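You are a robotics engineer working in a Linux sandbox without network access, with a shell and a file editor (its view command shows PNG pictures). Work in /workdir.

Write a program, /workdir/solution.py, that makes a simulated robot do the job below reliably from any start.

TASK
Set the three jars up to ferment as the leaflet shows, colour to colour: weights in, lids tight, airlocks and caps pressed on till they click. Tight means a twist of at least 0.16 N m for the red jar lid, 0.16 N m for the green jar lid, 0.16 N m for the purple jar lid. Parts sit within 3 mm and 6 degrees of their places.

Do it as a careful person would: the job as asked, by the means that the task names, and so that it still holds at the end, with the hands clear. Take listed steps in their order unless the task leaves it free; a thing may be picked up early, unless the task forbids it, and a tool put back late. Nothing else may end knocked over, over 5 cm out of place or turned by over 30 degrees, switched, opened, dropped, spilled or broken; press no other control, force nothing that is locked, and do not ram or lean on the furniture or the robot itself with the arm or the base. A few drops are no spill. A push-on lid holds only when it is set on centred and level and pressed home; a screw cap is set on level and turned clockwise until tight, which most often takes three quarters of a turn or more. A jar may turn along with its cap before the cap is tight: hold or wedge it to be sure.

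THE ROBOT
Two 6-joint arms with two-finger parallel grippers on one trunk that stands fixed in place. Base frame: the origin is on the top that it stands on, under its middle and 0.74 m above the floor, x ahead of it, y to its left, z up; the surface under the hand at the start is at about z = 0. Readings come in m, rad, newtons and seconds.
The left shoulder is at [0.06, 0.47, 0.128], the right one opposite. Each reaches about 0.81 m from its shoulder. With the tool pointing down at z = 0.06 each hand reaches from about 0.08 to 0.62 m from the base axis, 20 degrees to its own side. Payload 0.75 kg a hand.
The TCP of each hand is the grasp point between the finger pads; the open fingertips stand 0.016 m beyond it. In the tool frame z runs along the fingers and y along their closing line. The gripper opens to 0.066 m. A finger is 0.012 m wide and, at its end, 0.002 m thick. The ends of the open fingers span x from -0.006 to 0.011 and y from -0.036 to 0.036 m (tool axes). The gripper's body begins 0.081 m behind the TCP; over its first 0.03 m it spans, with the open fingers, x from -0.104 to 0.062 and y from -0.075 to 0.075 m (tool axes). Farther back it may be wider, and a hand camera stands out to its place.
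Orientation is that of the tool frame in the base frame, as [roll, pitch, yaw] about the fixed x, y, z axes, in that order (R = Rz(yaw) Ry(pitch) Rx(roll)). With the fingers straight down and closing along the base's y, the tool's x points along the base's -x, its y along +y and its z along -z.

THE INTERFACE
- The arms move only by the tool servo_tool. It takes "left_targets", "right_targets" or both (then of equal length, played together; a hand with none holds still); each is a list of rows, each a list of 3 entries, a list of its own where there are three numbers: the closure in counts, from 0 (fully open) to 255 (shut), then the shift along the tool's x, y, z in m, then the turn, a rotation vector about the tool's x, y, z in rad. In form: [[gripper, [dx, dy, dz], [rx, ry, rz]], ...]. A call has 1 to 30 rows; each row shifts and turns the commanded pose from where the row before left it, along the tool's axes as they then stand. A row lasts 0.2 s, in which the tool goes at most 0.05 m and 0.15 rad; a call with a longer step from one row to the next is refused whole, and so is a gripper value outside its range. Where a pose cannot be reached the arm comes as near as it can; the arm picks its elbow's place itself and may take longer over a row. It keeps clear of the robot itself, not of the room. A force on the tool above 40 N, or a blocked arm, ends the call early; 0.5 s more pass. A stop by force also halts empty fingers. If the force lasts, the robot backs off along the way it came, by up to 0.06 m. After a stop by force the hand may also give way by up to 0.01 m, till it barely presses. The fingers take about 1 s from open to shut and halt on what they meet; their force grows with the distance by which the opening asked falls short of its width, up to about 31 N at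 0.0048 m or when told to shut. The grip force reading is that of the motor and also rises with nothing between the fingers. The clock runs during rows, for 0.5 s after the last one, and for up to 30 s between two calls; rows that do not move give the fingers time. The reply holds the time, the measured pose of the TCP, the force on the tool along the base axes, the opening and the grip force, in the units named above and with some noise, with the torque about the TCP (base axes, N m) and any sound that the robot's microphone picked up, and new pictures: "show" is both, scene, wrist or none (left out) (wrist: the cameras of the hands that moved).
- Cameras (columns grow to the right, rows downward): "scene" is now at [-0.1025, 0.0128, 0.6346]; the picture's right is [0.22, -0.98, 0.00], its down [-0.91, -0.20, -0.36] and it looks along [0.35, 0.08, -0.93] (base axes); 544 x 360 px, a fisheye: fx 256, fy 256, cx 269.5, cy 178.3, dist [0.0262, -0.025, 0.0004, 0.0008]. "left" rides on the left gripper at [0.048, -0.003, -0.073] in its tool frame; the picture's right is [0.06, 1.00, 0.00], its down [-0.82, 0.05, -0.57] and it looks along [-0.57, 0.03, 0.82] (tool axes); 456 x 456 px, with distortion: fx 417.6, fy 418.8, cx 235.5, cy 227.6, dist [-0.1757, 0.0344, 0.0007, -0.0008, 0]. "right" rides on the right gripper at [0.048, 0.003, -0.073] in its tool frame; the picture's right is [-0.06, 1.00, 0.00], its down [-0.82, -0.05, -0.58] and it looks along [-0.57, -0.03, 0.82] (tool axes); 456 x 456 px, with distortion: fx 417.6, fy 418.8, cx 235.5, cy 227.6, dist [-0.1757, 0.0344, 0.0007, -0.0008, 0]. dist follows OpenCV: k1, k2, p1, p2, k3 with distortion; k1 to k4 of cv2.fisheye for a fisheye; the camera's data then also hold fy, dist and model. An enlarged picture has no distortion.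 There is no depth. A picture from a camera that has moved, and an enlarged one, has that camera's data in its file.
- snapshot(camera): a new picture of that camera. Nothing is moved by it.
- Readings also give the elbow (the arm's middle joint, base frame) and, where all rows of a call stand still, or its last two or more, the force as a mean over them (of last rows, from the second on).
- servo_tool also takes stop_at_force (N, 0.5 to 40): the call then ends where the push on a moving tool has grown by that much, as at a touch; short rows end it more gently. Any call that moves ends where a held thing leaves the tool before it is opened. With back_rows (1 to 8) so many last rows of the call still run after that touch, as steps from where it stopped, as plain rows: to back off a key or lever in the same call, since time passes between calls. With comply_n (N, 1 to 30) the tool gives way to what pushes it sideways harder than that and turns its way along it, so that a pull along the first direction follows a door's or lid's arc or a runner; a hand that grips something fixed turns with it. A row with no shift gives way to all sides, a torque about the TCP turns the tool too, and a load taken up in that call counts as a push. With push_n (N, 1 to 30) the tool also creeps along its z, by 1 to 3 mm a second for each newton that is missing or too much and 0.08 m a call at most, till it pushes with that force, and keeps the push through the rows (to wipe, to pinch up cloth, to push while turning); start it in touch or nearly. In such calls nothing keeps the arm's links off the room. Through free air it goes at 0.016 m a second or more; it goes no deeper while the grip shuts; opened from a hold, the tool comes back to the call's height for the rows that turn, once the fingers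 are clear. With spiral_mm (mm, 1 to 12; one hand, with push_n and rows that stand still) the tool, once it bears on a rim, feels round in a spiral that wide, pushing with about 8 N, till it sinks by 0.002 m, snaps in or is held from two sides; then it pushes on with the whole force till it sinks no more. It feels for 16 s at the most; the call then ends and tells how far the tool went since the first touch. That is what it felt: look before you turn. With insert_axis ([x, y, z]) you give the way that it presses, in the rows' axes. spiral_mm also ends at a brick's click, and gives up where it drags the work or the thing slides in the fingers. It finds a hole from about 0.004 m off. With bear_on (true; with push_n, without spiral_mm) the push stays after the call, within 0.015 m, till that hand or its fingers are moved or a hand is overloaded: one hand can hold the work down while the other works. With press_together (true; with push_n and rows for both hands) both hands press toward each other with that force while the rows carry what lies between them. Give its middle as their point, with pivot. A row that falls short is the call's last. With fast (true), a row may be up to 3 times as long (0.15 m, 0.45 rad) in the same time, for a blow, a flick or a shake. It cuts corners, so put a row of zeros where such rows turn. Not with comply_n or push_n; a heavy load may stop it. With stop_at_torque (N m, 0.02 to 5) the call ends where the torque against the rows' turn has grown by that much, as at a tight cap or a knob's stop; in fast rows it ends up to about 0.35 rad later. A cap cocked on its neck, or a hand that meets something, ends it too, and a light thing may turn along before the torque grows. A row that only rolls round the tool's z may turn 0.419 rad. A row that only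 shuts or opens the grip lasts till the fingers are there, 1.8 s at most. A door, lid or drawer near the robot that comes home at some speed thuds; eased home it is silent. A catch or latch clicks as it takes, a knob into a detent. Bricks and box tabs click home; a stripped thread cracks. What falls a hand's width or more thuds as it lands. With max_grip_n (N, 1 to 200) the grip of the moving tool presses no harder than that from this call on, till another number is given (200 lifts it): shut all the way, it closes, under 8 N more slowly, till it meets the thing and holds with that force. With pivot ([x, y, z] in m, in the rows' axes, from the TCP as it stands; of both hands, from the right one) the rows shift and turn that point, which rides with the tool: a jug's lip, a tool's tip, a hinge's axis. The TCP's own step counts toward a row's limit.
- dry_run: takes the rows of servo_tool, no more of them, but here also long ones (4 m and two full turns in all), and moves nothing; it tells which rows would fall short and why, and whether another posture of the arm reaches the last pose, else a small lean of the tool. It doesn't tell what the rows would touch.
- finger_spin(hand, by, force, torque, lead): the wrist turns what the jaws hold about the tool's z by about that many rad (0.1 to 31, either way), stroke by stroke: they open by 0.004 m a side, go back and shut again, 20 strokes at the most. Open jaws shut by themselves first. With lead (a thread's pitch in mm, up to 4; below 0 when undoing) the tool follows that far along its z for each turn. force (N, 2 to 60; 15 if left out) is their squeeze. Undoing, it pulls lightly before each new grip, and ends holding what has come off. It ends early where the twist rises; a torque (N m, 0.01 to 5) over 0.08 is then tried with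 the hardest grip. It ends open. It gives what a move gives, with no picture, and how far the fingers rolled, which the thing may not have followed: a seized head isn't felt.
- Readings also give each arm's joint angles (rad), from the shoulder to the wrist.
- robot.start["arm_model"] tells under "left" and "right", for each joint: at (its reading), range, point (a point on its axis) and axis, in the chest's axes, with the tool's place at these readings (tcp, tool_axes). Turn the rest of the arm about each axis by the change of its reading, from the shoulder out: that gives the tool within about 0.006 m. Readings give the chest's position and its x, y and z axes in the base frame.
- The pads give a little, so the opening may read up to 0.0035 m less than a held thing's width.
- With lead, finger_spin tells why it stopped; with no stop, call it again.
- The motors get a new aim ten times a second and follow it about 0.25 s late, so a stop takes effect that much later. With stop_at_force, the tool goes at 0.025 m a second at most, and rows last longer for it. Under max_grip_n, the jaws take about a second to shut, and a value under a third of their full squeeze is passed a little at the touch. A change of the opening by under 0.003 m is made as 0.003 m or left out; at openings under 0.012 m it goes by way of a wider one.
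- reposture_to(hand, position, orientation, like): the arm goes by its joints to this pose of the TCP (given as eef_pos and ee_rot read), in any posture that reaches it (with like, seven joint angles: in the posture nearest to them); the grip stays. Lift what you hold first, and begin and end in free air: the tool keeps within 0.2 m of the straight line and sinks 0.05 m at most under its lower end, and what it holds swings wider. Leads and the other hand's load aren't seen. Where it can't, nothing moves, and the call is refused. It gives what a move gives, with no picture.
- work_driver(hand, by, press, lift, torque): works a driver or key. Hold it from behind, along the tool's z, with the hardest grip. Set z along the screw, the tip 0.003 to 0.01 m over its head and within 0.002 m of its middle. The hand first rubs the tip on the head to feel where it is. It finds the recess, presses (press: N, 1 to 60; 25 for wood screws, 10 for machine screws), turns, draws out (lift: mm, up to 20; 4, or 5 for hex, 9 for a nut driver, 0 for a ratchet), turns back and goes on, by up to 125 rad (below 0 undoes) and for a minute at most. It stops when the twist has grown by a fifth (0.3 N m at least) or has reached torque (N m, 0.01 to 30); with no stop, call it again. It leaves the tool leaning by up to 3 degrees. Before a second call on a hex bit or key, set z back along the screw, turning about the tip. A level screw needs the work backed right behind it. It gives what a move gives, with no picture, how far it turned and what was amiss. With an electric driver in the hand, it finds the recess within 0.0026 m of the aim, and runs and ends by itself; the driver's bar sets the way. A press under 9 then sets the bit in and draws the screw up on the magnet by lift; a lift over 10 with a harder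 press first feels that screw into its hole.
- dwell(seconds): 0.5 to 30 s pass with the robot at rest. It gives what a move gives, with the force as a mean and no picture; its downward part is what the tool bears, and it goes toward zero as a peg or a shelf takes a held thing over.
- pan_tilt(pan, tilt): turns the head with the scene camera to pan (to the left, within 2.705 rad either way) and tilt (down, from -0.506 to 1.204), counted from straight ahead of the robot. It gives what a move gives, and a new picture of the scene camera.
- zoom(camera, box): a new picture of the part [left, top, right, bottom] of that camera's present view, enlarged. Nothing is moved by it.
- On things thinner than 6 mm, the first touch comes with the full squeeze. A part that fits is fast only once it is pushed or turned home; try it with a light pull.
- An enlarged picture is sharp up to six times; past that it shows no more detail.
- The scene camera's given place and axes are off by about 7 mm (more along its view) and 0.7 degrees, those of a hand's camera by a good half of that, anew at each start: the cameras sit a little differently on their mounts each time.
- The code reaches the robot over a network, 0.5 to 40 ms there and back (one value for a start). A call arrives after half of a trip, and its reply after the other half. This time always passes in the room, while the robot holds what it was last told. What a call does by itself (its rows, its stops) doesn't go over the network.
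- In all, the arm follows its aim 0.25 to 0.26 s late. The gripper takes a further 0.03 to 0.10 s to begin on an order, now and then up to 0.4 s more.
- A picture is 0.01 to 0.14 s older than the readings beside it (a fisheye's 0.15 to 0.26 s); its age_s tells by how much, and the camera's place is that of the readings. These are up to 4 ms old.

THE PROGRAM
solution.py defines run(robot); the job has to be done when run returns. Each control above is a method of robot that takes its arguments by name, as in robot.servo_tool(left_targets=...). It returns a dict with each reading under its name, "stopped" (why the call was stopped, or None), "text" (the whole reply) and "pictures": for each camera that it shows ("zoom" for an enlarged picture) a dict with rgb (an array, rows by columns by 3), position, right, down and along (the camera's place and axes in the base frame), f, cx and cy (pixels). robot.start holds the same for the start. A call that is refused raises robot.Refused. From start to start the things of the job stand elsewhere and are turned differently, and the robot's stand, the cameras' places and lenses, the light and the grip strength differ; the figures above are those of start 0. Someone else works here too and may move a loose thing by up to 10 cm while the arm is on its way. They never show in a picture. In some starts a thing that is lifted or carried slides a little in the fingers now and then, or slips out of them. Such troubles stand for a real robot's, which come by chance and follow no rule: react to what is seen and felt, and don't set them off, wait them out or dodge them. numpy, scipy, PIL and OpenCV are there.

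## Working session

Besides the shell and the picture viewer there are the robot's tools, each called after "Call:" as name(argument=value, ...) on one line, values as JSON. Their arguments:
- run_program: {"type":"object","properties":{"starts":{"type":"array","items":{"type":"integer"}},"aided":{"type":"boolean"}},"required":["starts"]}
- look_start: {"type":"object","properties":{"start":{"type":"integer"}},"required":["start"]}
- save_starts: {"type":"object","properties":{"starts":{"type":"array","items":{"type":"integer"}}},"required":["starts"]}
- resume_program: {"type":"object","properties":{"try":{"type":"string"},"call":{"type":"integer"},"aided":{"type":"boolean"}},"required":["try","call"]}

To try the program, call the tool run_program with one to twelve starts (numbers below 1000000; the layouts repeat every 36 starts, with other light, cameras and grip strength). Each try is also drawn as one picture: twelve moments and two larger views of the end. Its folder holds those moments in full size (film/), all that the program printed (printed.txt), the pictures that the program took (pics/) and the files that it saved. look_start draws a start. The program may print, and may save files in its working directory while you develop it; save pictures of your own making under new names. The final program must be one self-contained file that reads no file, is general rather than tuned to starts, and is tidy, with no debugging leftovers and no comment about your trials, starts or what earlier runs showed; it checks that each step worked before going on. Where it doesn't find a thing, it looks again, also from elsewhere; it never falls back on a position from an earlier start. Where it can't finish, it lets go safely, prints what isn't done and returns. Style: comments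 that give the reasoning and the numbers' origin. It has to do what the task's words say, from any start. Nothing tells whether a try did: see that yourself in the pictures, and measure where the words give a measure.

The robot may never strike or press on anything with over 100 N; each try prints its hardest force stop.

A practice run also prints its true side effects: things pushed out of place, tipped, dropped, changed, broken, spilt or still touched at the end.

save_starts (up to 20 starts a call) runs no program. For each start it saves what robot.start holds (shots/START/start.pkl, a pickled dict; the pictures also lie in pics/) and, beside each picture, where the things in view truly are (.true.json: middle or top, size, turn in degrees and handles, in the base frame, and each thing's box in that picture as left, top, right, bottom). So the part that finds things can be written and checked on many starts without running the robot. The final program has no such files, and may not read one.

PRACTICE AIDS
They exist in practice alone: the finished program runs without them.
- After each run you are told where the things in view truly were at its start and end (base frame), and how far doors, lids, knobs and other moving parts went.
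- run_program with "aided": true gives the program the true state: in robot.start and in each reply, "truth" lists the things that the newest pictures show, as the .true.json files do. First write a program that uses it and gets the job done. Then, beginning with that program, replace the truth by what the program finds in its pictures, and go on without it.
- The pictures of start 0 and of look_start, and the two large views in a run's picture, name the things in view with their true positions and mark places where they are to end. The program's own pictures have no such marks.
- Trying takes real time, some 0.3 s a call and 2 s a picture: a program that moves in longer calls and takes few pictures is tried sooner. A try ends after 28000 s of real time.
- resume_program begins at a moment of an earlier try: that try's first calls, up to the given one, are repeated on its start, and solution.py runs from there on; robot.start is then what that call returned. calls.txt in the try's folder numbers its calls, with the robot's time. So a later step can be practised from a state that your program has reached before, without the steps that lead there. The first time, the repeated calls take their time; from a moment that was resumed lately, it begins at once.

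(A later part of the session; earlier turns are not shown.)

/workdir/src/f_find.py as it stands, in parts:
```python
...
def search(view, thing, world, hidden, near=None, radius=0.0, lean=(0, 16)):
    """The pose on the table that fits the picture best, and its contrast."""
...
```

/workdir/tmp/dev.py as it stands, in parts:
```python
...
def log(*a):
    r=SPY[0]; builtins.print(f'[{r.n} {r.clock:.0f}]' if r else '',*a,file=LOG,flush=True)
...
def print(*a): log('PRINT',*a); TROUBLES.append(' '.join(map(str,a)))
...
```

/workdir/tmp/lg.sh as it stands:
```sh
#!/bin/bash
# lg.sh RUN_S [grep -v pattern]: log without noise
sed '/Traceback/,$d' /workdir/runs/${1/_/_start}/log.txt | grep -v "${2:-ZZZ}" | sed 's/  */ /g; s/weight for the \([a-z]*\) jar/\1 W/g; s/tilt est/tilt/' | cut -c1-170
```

View /workdir/start0/pics/000_scene.png

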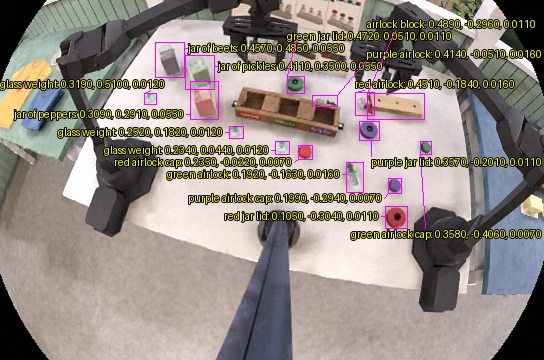

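```bash
cd /workdir && cat tmp/an40.py tmp/dev_common.py tmp/fake.py; python - <<'E'
import json
print(json.dumps(json.load(open('/workdir/shots/12/pics/000_scene.true.json'))['things'][8:12]))
E
```

```text
exec(open('/workdir/tmp/dv.py').read())
ims=[]
for s,cols in ((7,['red']),(12,['green','purple']),(13,['green','purple']),(16,['purple']),(17,['red'])):
    sh=Shot(f'031_{s}',0); v=sh.view
    for c in cols:
        p=sh.world.part(AIRLOCK,c); uv=v.project(p.middle)
        ims.append(draw(v,[(dots(v,AIRLOCK,p.pose)[::3],(0,0,255))],1,(*(uv-150),*(uv+150)),tag=f'{s} {c} {(p.middle/MM).round()}'))
for s,c in ((2,'purple'),(18,'purple'),(24,'purple'),(26,'green'),(28,'green')):
    v,_=load_map(s); t=[t for t in truths(s) if t['name']==c+' airlock'][0]; uv=v.project(np.array(t['centre']))
    ims.append(draw(v,[],1,(*(uv-150),*(uv+150)),tag=f'{s} {c} {(np.array(t["centre"])/MM).round()}'))
montage(ims,4)


import pickle,time
np.set_printoptions(precision=1,suppress=True,linewidth=200)
def tile_boxes(view):
    pts=np.array([[0.0,0.62,0],[0.0,-0.62,0],[0.0,0,0],[0.64,0.62,0.11],[0.64,-0.62,0.03],[0.64,0,0.11],[0.3,0.64,0.11],[0.3,-0.64,0.03]])
    uv=view.project(pts); lo,hi=uv.min(0),uv.max(0)
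    side=max((hi-lo)/[4,2])+8
    return [[int(u),int(v),int(u+side),int(v+side)] for v in np.linspace(lo[1]-2,hi[1]+2-side,2) for u in np.linspace(lo[0]-2,hi[0]+2-side,4)]
def truth_world(world,truth):
    names={'jar of peppers':(JAR,'red'),'jar of pickles':(JAR,'green'),'jar of beets':(JAR,'purple')}
    for c in COLOURS: names.update({c+' jar lid':(LID,c),c+' airlock':(AIRLOCK,c),c+' airlock cap':(CAP,c)})
    W=[p for p in world.parts if p.kind is WEIGHT]
    for t in truth:
        c=np.array(t['centre']); T=frame(c*[1,1,0])@turn_z(t['yaw']*DEG)
        if t['name'] in names: world.part(*names[t['name']]).pose=T
        elif t['name']=='glass weight' and W: W.pop().pose=T
        elif t['name']=='airlock block': world.block.pose=T@turn_z(np.pi/2)
        elif t['name']=='leaflet': world.leaflet.pose=T@turn_z(np.pi/2)@shift(-0.0965)@turn_y(LEAFLET_LEAN)
LAGS=[]
_ll=Arm.learn_lag
def _learn(self,start,goal,way):
    LAGS.append((self.side,start,goal,way,self.command.copy(),self.q.copy(),self.load)); _ll(self,start,goal,way)
Arm.learn_lag=_learn
# offline kinematic stand-in, to catch plain bugs in the planner
class Fake:
    class Refused(Exception): pass
    def __init__(s,start): s.start=start; s.T={h:read_pose(start,h) for h in SHOULDER}; s.w={h:0.066 for h in SHOULDER}; s.rows=0
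    def reply(s):
        r=dict(s.start); r['stopped']=None; r['clock']=s.rows*0.2
        for h,T in s.T.items():
            q=backward(h,T); q=q*([-1,1,1,-1,1,-1] if h=='left' else 1)
            r[h+'_eef_pos']=T[:3,3]; r[h+'_ee_rot']=Rotation.from_matrix(T[:3,:3]).as_euler('xyz'); r[h+'_joint angles']=np.insert(q,2,0); r[h+'_width']=s.w[h]
        return r
    def servo_tool(s,**k):
        for h in SHOULDER:
            for g,d,w in k.get(h+'_targets',[]):
                assert np.linalg.norm(d)<=0.05 and np.linalg.norm(w)<=0.15
                s.T[h]=s.T[h]@frame(d,rotation(w)); s.w[h]=0.066*(1-g/255); s.rows+=1
        s.rows+=2.5
        return s.reply()
    def reposture_to(s,hand,position,orientation): s.T[hand]=frame(position,Rotation.from_euler('xyz',orientation).as_matrix()); return s.reply()
    def snapshot(s,**k): return s.reply()
    pan_tilt=snapshot
[{"name": "red airlock cap", "centre": [0.182, -0.165, 0.007], "size": [0.038, 0.038, 0.014], "yaw": -140.0, "tilt": 0, "foot_top_z": [0.0, 0.014], "box": [314, 221, 329, 236]}, {"name": "green jar lid", "centre": [0.415, 0.069, 0.011], "size": [0.055, 0.055, 0.021], "yaw": -114.0, "tilt": 0, "foot_top_z": [0.0, 0.021], "box": [228, 158, 246, 174]}, {"name": "green airlock", "centre": [0.326, -0.193, 0.016], "size": [0.032, 0.032, 0.081], "yaw": -120.0, "tilt": 90, "foot_top_z": [0.0, 0.032], "box": [309, 174, 335, 190]}, {"name": "green airlock cap", "centre": [0.463, -0.343, 0.007], "size": [0.038, 0.038, 0.014], "yaw": 178.0, "tilt": 0, "foot_top_z": [0.0, 0.014], "box": [351, 145, 362, 155]}]
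```

```bash
cd /workdir && python tmp/an40.py
```

```text
(no output)
```

View /workdir/tmp/g.png

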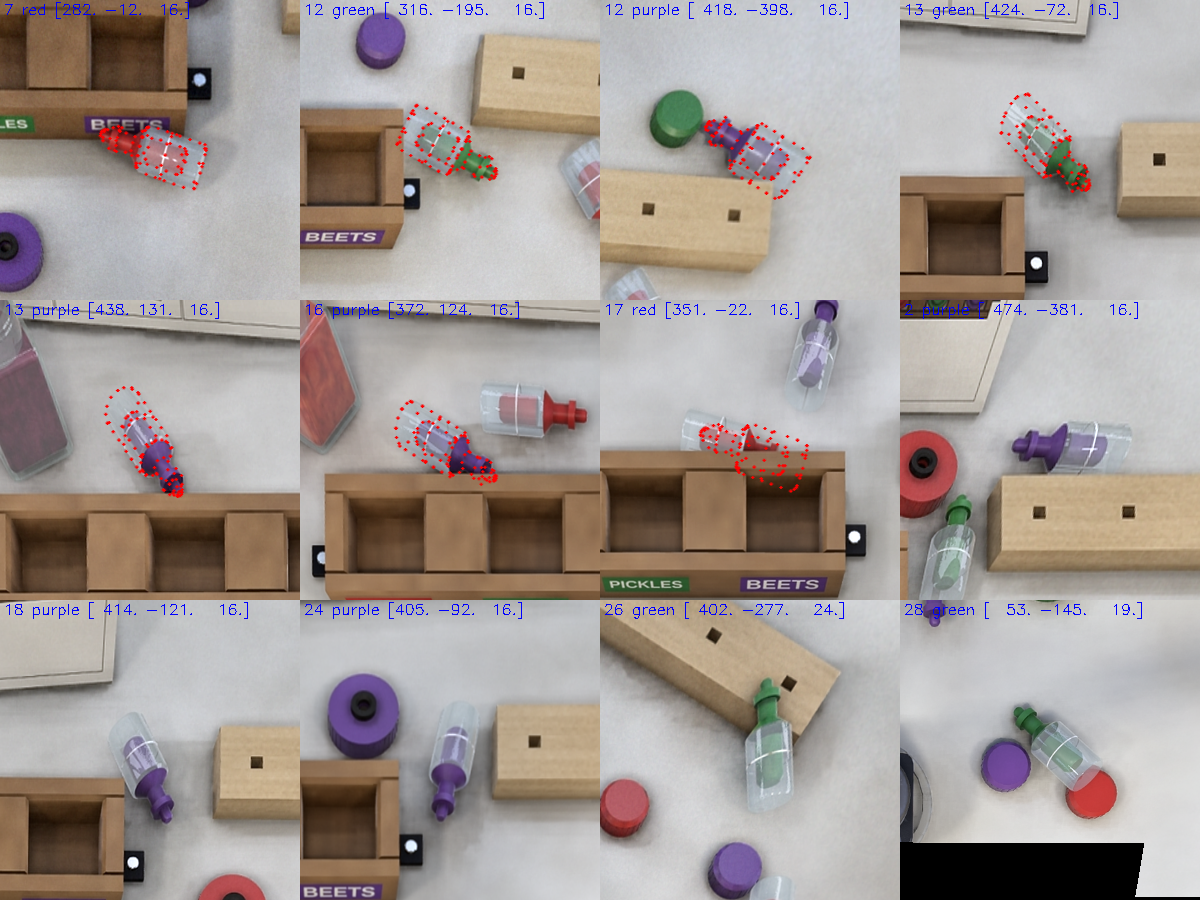

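```bash
cd /workdir && tmp/lg.sh 031_9 | head -70; python - <<'E'
import json,glob,numpy as np
names={}
for s in range(36):
    seen={}
    for c in ['scene','left','right']:
        for t in json.load(open(f'/workdir/shots/{s}/pics/000_{c}.true.json'))['things']:
            seen[(t['name'],tuple(t['centre']))]=t
    for t in seen.values():
        k='jar' if t['name'].startswith('jar') else t['name'].split(' ',1)[-1] if t['name'].split()[0] in('red','green','purple') else t['name']
        c=np.array(t['centre']); d=min(np.hypot(c[0]-.06,c[1]-.47),np.hypot(c[0]-.06,c[1]+.47))
        names.setdefault(k,[]).append((c[0],c[1],d))
for k,v in names.items():
    v=np.array(v); print(k,len(v),'x',v[:,0].min(),v[:,0].max(),'y',v[:,1].min(),v[:,1].max(),'reach',np.percentile(v[:,2],[0,10,50,80,90,95,100]).round(2))
E
```

```text
[13 11] survey 10.0s 16 of 16 s0 
[38 80] calibrated left [1. 3. 3. 1. 2. 2. 3. 3. 3. 2. 2. 2.] err [-0. -0.5 -0.3 -1.1 0.9 0.3 0. 0.1 0. 0.1] [ 4.8 2.6 -1.2 -1. -0.4 1.8] mount [-1.2 -3.1 2.9]
[64 143] calibrated right [2. 2. 2. 3. 4. 3. 3. 2. 3. 2. 4. 3.] err [-0.3 0.3 -0.2 -0.9 -0.1 -1.7 0. 0. -0. -0.1] [-4.8 3.4 0.5 -0.5 -0.4 0.7] mount [ 0.7 4.1 -2.3]
[64 143] ======== fit purple jar (state 64) cpu 22
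[73 152] survey 0.1s 16 of 16 
[73 152] pick purple jar left lean 24 cpu 23
[75 158] sight LOST purple jar at [429.5 384. 55. ] true-est [-57.6 -67.4 -0. ] tilt 0 true 0 s1
[75 158] PRINT purple jar: the purple jar is not where it was
[85 164] changed: jar of beets [371.9 316.6 55. ] tilt 0 from [429.2 383.2 55. ]
[85 164] survey 1.1s 16 of 16 
[85 164] pick purple jar left lean 24 cpu 26
[87 172] sight purple jar chg [-0.7 -0.8 -0.2] at [371.8 316.2 54.8] true-est [0.1 0.4 0.2] tilt 0 true 0 s2
[94 182] hold purple jar w=55.6 sc 0.74 chg [-1.1 0. -0.6] [ 0.2 -2.5 -0. ] at [373.3 316.4 65.6] true-est [-0.4 1.2 0.4] tilt 2 true 0 s3
[97 190] hold purple jar w=55.6 sc 0.75 chg [ 0.4 -0.2 -0. ] [-0.1 2.7 -0.3] at [ 347.9 -104.6 100.5] true-est [0.5 0.3 1.5] tilt 2 true 2 s4
[102 195] hold purple jar w=55.6 sc 0.72 chg [0.1 0.4 0.1] [-0.3 -0.1 -0.5] at [ 348.3 -104.1 95.5] true-est [ 0.1 -0.2 1.5] tilt 1 true 1 s5
[103 197] reply: ['stopped in row 1 (left hand): the force on the tool passed its limit at 40 N (the readings are from after the stop); the commanded pose is now the mea'
[103 197] PRINT purple jar: the left arm was stopped: stopped in row 1 (left hand): the force on the tool passed its limit at 40 N (the readings are from after the stop);
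[107 206] hold purple jar w=55.6 sc 0.73 chg [-0.8 0.2 -0.5] [ 0.3 -2.4 0.7] at [374.1 316.4 66.4] true-est [-0.3 0.1 0.6] tilt 2 true 1 s6
[111 211] lower to -2.0 off [ 0.5 -0.9 0.2] [-0.1 -0.2 -0. ] F [ 7. -1. 10.] Tz -0.08 w 55.6
[111 211] let go purple jar off [ 0.5 -0.9 0.2] [-0.1 -0.2 -0. ] F [ 7. -1. 10.] Tz -0.08 w 55.6
[122 218] survey 0.2s 16 of 16 
[122 218] pick purple jar left lean -24 cpu 30
[124 225] sight purple jar chg [-2.6 -1.7 -0.2] at [369.1 314.5 55. ] true-est [ 0.7 1.1 -0. ] tilt 0 true 0 s7
[131 236] hold purple jar w=55.6 sc 0.80 chg [ 0.3 0.2 -0.3] [ 0.7 -0.2 -0.2] at [370.7 315.6 63.9] true-est [1.1 0.9 0.1] tilt 0 true 1 s8
[133 243] hold purple jar w=55.6 sc 0.80 chg [0. 0.3 0.1] [-0.2 0.2 -0.1] at [ 350.8 -103.7 101.3] true-est [0.6 1.4 0.7] tilt 1 true 1 s9
[134 244] reply: ['stopped in row 3 (left hand): the force on the tool passed its limit at 40 N (the readings are from after the stop); the commanded pose is now the mea'
[134 244] PRINT purple jar: the left arm was stopped: stopped in row 3 (left hand): the force on the tool passed its limit at 40 N (the readings are from after the stop);
[136 246] reply: ['stopped in row 4 (left hand): the force on the tool passed its limit at 40 N (the readings are from after the stop); the commanded pose is now the mea'
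[136 246] PRINT the left arm was stopped: stopped in row 4 (left hand): the force on the tool passed its limit at 40 N (the readings are from after the stop); the command
[136 246] let go purple jar F [-12. 20. -6.] Tz 0.03 w 55.6
[148 257] changed: jar of beets [357.5 -91.4 93. ] tilt 0 from [369.8 315.6 55. ]
[148 257] survey 2.0s 15 of 16 s10 
 BAD purple jar (0.00) no pose true [357.5 -91.4 93. ]
[148 257] PRINT purple jar: the purple jar is nowhere to be seen
[156 257] survey 2.0s 15 of 16 s11 
 BAD purple jar (0.00) no pose true [357.5 -91.4 93. ]
[156 257] PRINT purple jar: the purple jar is nowhere to be seen
[156 257] ======== fit green jar (state 156) cpu 38
[164 257] survey 2.5s 15 of 16 s12 
 BAD purple jar (0.00) no pose true [357.5 -91.4 93. ]
[164 257] pick green jar left lean 12 cpu 43
[166 274] sight green jar chg [-1.3 -0.6 -0.5] at [ 86.8 170. 54.6] true-est [0.2 0.3 0.4] tilt 0 true 0 s13
[174 284] hold green jar w=55.6 sc 0.73 chg [-0.6 0.6 0.1] [-0.3 -0. -0.3] at [ 87.9 168.2 66.7] true-est [ 0.1 -0. 0.3] tilt 0 true 0 s14
[176 291] hold green jar w=55.6 sc 0.75 chg [ 0.9 -0.3 0. ] [ 0.7 -0.3 0.4] at [348.2 4.1 96.9] true-est [0.9 0.6 1.1] tilt 2 true 2 s15
[180 295] hold green jar w=55.6 sc 0.78 chg [-0.2 -0.3 -0.5] [ 0.2 -0.1 0.1] at [349.2 1.1 98.2] true-est [ 0.8 -0.4 0.8] tilt 0 true 1 s16
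[182 296] lined up [0. 0. 0.]
[184 299] lower to 20.2 off [ 0.2 0.5 19.5] [0.3 0. 0.1] F [ 3. -7. 7.] Tz -0.02 w 55.6
[185 300] lower to 12.5 off [ 0.3 0.7 14. ] [ 0.2 0.1 -0.1] F [ 7. -14. 1.] Tz -0.01 w 55.6
[186 302] lower to 4.8 off [0. 1.1 2.4] [ 0.4 -0. -0.1] F [-3. 6. -1.] Tz 0.04 w 55.6
[187 303] lower to -3.0 off [-0.1 0.8 -0.1] [ 0.4 -0. -0.2] F [ 5. -10. 11.] Tz 0.16 w 55.6
[188 304] let go green jar off [-0.5 1.8 0.3] [ -0. -1. 179.8] F [-7. 14. -9.] Tz -0.06 w 55.6
[192 310] confirm green jar share 0.75 [3.1 1.3 1.3] [ 1.5 -0.9] at [353.1 2. 66.3] true-est [-3. -0.3 -1.3] tilt 2 true 0 turned 0 s17
[192 310] ======== fit red jar (state 192) cpu 45
[202 318] changed: jar of pickles [350. 1.7 65. ] tilt 0 from [ 87. 170.2 55. ]
[202 318] survey 2.1s 14 of 15 s18 
 BAD purple jar (0.00) no pose true [357.5 -91.4 93. ]
[202 318] pick red jar left lean -0 cpu 48
[204 326] sight red jar chg [ 0.2 -1.4 0.5] at [430.9 521. 55.5] true-est [ 0.1 1.3 -0.5] tilt 0 true 0 s19
[213 337] hold red jar w=55.6 sc 0.74 chg [-0.3 0.3 -0.9] [-0.3 -0.7 -0.1] at [429.8 521.8 66.9] true-est [0.3 1.5 0.1] tilt 0 true 0 s20
[215 345] hold red jar w=55.6 sc 0.75 chg [ 0.5 0.3 -0. ] [0.2 0.6 0.2] at [352.2 107.6 99.7] true-est [0.5 0.1 0.3] tilt 1 true 1 s21
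[219 349] lined up [0. 0. 0.]
[223 353] lower to 20.2 off [ 0.3 -0.6 21.1] [0. 0.1 0.1] F [ 2. -2. 3.] Tz 0.03 w 55.6
[224 354] lower to 12.5 off [-0.3 0.1 11.5] [ 0.2 0.2 -0.1] F [ 2. -4. 2.] Tz 0.02 w 55.6
[225 356] lower to 4.8 off [-0.2 0. 4.6] [0. 0.1 0.1] F [ 1. -1. 1.] Tz 0.04 w 55.6
[226 357] lower to -3.0 off [ 0.2 -0.4 -0.4] [ 0. -0. 0.] F [ 6. -8. 11.] Tz 0.00 w 55.6
[227 358] let go red jar off [ 0.2 -0.4 -0.3] [ 0. -0. -90.] F [ 1. -0. -6.] Tz 0.02 w 55.6
[231 364] confirm red jar share 0.60 [ 0.4 -0.3 0.6] [ 0.5 -0.3] at [351.1 105.4 65.6] true-est [ 0.6 0.3 -0.6] tilt 1 true 0 turned 0 s22
[231 364] ======== fit green W (state 231) cpu 50
[240 369] changed: jar of peppers [351.6 105.7 65. ] tilt 0 from [431. 522.2 55. ]
[240 369] survey 1.7s 13 of 14 s23 
jar 108 x 0.033 0.588 y -0.022 0.594 reach [0.15 0.22 0.33 0.44 0.5  0.52 0.56]
glass weight 108 x 0.033 0.619 y -0.081 0.572 reach [0.14 0.19 0.35 0.46 0.49 0.52 0.6 ]
jar lid 107 x 0.028 0.569 y -0.565 0.173 reach [0.14 0.19 0.38 0.5  0.56 0.59 0.61]
airlock 108 x 0.053 0.514 y -0.59 0.164 reach [0.14 0.21 0.41 0.51 0.55 0.57 0.63]
airlock cap 108 x 0.015 0.576 y -0.519 0.221 reach [0.12 0.23 0.36 0.48 0.55 0.59 0.62]
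airlock block 32 x 0.36 0.489 y -0.425 -0.182 reach [0.31 0.37 0.41 0.44 0.44 0.46 0.49]
leaflet 5 x 0.578 0.649 y -0.132 0.123 reach [0.62 0.63 0.68 0.72 0.74 0.74 0.75]
```

```bash
cd /workdir && python - <<'E'
import re,glob
for d in sorted(glob.glob('runs/03[01]_start*')):
    out=[];cur=None;last=None
    for l in open(d+'/log.txt'):
        m=re.search(r'pick (\w+) (airlock|cap) (\w+) lean (\S+)',l)
        if m: cur=f'{m[1][0]}{m[2][0].upper()}{m[3][0]}{m[4]}'; last=None; ev=''
        if cur and 'snap' in l and 'heard' in l: ev+='S'
        if cur and 'passed its limit' in l and 'reply' in l: ev+='!'
        m=re.search(r'bear (\d+) off \[(.*?)\].*F \[(.*?)\]',l)
        if m: last=(m[1],m[2].split()[-1],'/'.join(x.rstrip('.') for x in m[3].split()))
        if 'let go' in l and last and cur: out.append(f'{cur}:{last[0]}{ev}({last[2]})'); last=None
    print(d[5:],' '.join(out))
E
tmp/lg.sh 031_17 | grep -A45 "fit purple airlock" | head -60
```

```text
030_start1 
030_start11 
030_start12 
030_start13 
030_start7 
030_start9 
031_start1 gAr60:18S(2/-5/17) rAl52:15S(4/4/27) pAr-60:15S(3/7/18) rCl24:6S(-0/-3/16) gCr-36:12S(8/15/24) pCr-12:6S(4/6/16)
031_start12 rAr-60:18S(2/18/25) rCl-24:9S(4/-7/16)
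031_start13 rAl45:24!(1/-2/2) rAl52:12S(13/-0/24) rCl-0:6S(8/-8/19)
031_start15 gAr52:18S(5/7/23) rAr-60:15S(2/-2/15) pAl60:18S(-2/-2/23) rCl-0:21S(7/-8/30) gCr-24:6S(-4/-11/4) pCr-0:15S(-0/-2/18)
031_start16 gAr-60:12S(1/5/15) rAl52:12S(5/1/23) rCl12:15S(6/-11/31) gCr-24:15S(0/3/20)
031_start17 gAr52:18S(3/4/21) pAr52:27!(-10/-9/-5) gCr-24:12S(1/2/17)
031_start7 gAr52:24S!(0/-0/-0) pAl52:15S(3/-11/21) gCr-36:15S(4/7/23) pCr-24:12S(0/1/16)
031_start9 gAr52:12S(-0/5/20) rAr52:21S(4/14/27) rCr-36:15S!(4/9/4) gCr-12:27S(6/9/29)
[635 1043] ======== fit purple airlock (state 635) cpu 550
[643 1043] survey 0.2s 6 of 6 s70 
 BAD red airlock (0.42) at [330.2 4.4 16. ] true-est [ 24.4 -15.3 0. ] tilt 90 true 90 true [354.5 -10.9 16. ]
[643 1043] free spot purple airlock [ 458.9 -185.4 16. ] 3s
[643 1043] pick purple airlock right lean 90 cpu 555
[648 1210] sight purple airlock chg [1.8 0. 1.6] at [433.5 -73. 17.6] true-est [-0.8 -0.8 -1.6] tilt 91 true 90 s72
[654 1219] hold purple airlock w=30.4 sc 0.66 chg [-0.5 1.1 2.1] [ 0. -0.1 -0.3] at [434.1 -71.6 30.4] true-est [-1.4 -0.2 -0.4] tilt 91 true 90 s73
[656 1226] hold purple airlock w=30.4 sc 0.68 chg [ 0.5 -0.8 -1.9] [-0. 2.4 0.6] at [ 480.4 -221. 30.1] true-est [ 1.4 0.3 -2.1] tilt 88 true 89 s74
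[658 1229] lower to -2.0 off [0.1 0.3 1.9] [ 0.1 -0. -0.1] F [ 3. 3. 14.] Tz -0.07 w 30.4
[658 1229] let go purple airlock off [0.1 0.3 1.9] [ 0.1 -0. -0.1] F [ 3. 3. 14.] Tz -0.07 w 30.4
[660 1232] pick purple airlock right lean 52 cpu 558
[664 1238] sight purple airlock chg [ 3.1 -0.4 2.4] at [ 483.1 -220.4 18.4] true-est [-0.3 2.7 -2.4] tilt 89 true 90 s76
[671 1247] hold purple airlock w=30.2 sc 0.64 chg [-0.4 0.2 -0.4] [0.3 0.4 0.6] at [ 481.5 -220.7 29.5] true-est [-0.6 3. -2.5] tilt 88 true 90 s77
[673 1255] hold purple airlock w=30.2 sc 0.48 chg [-7.5 0.7 -3.9] [0.1 6.1 0.2] at [299.5 -49.2 172.5] true-est [-8.9 4.2 1.5] tilt 6 true 1 s78
[675 1259] hold purple airlock w=30.2 sc 0.61 chg [1. 0.1 1. ] [0. 3.2 0. ] at [291.2 -45.7 174. ] true-est [-7.6 3.7 0. ] tilt 3 true 8 s79
[678 1262] hold purple airlock w=30.2 sc 0.61 chg [ 1.5 0.3 -1.7] [-0.1 0.6 -0.1] at [292.3 -45.9 178.2] true-est [-8.7 2.9 -2.2] tilt 1 true 11 s80
[679 1263] lined up [0.4 0.4 1.2]
[681 1266] lower to -1.0 off [0.8 0.6 4. ] [ 0.6 0.1 -0.4] F [ 7. 6. 13.] Tz -0.07 w 30.2
[682 1267] bear 3 off [0.6 0. 3.9] [ 0.5 0.1 -0.2] F [ 1. -1. 8.] Tz -0.20 w 30.2
[683 1268] bear 6 off [ 0.5 -0.2 3.8] [ 0.5 0.2 -0.2] F [ 6. 6. 15.] Tz 0.18 w 30.2
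[684 1269] bear 9 off [ 1.1 -0.3 2.6] [ 0.5 0.2 -0.4] F [ 7. 6. 16.] Tz 0.20 w 30.2
[685 1270] bear 12 off [ 1.1 -0.3 2.4] [ 0.4 0.2 -0.6] F [-6. -7. 14.] Tz 0.09 w 30.2
[686 1271] bear 15 off [ 1.2 -0.2 2.2] [ 0.4 0.3 -0.6] F [-7. -8. 18.] Tz -0.14 w 30.2
[687 1273] bear 18 off [ 1.2 -0.2 2.1] [ 0.4 0.3 -0.6] F [-4. -6. 22.] Tz -0.03 w 30.2
[688 1274] bear 21 off [ 1.1 -0.1 2.1] [ 0.2 0.3 -0.7] F [ 5. 2. 31.] Tz 0.43 w 30.2
[689 1275] bear 24 off [ 1. -0.1 2.1] [ 0.2 0.4 -0.9] F [ 1. -3. 29.] Tz 0.20 w 30.2
[690 1276] reply: ['stopped in row 3 (right hand): the force on the tool passed its limit at 40 N (the readings are from after the stop); the commanded pose is now the me
[690 1276] bear 27 off [ 0.1 -0.3 2.8] [ 0.2 0.7 -1. ] F [-10. -9. -5.] Tz -0.16 w 30.2
[691 1277] PRINT purple airlock: the purple airlock did not click
[691 1277] PRINT the purple airlock cannot be placed as it is held
[691 1277] let go purple airlock F [10. 9. 6.] Tz 0.19 w 30.2
[702 1284] changed: glass weight [292.6 -46. 106. ] tilt 0 
[702 1284] changed: purple airlock [291.6 -46. 161. ] tilt 0 from [432.6 -73.8 16. ]
[702 1284] survey 1.0s 5 of 6 s81 
 BAD red airlock (0.42) at [330.1 4.6 16. ] true-est [ 24.5 -15.5 0. ] tilt 90 true 90 true [354.5 -10.9 16. ]
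 BAD purple airlock (0.00) no pose true [291.6 -46. 161. ]
[702 1284] PRINT purple airlock: the purple airlock is nowhere to be seen
[710 1284] survey 1.4s 4 of 6 s82 
 BAD red airlock (0.00) at [330.1 4.6 16. ] true-est [ 24.5 -15.5 0. ] tilt 90 true 90 true [354.5 -10.9 16. ]
 BAD purple airlock (0.00) no pose true [291.6 -46. 161. ]
[710 1284] PRINT purple airlock: the purple airlock is nowhere to be seen
[718 1284] survey 1.5s 4 of 6 s83 
 BAD red airlock (0.00) at [330.1 4.6 16. ] true-est [ 24.5 -15.5 0. ] tilt 90 true 90 true [354.5 -10.9 16. ]
 BAD purple airlock (0.00) no pose true [291.6 -46. 161. ]
[718 1284] PRINT purple airlock: the purple airlock is nowhere to be seen
[726 1284] survey 1.4s 4 of 6 s84 
```

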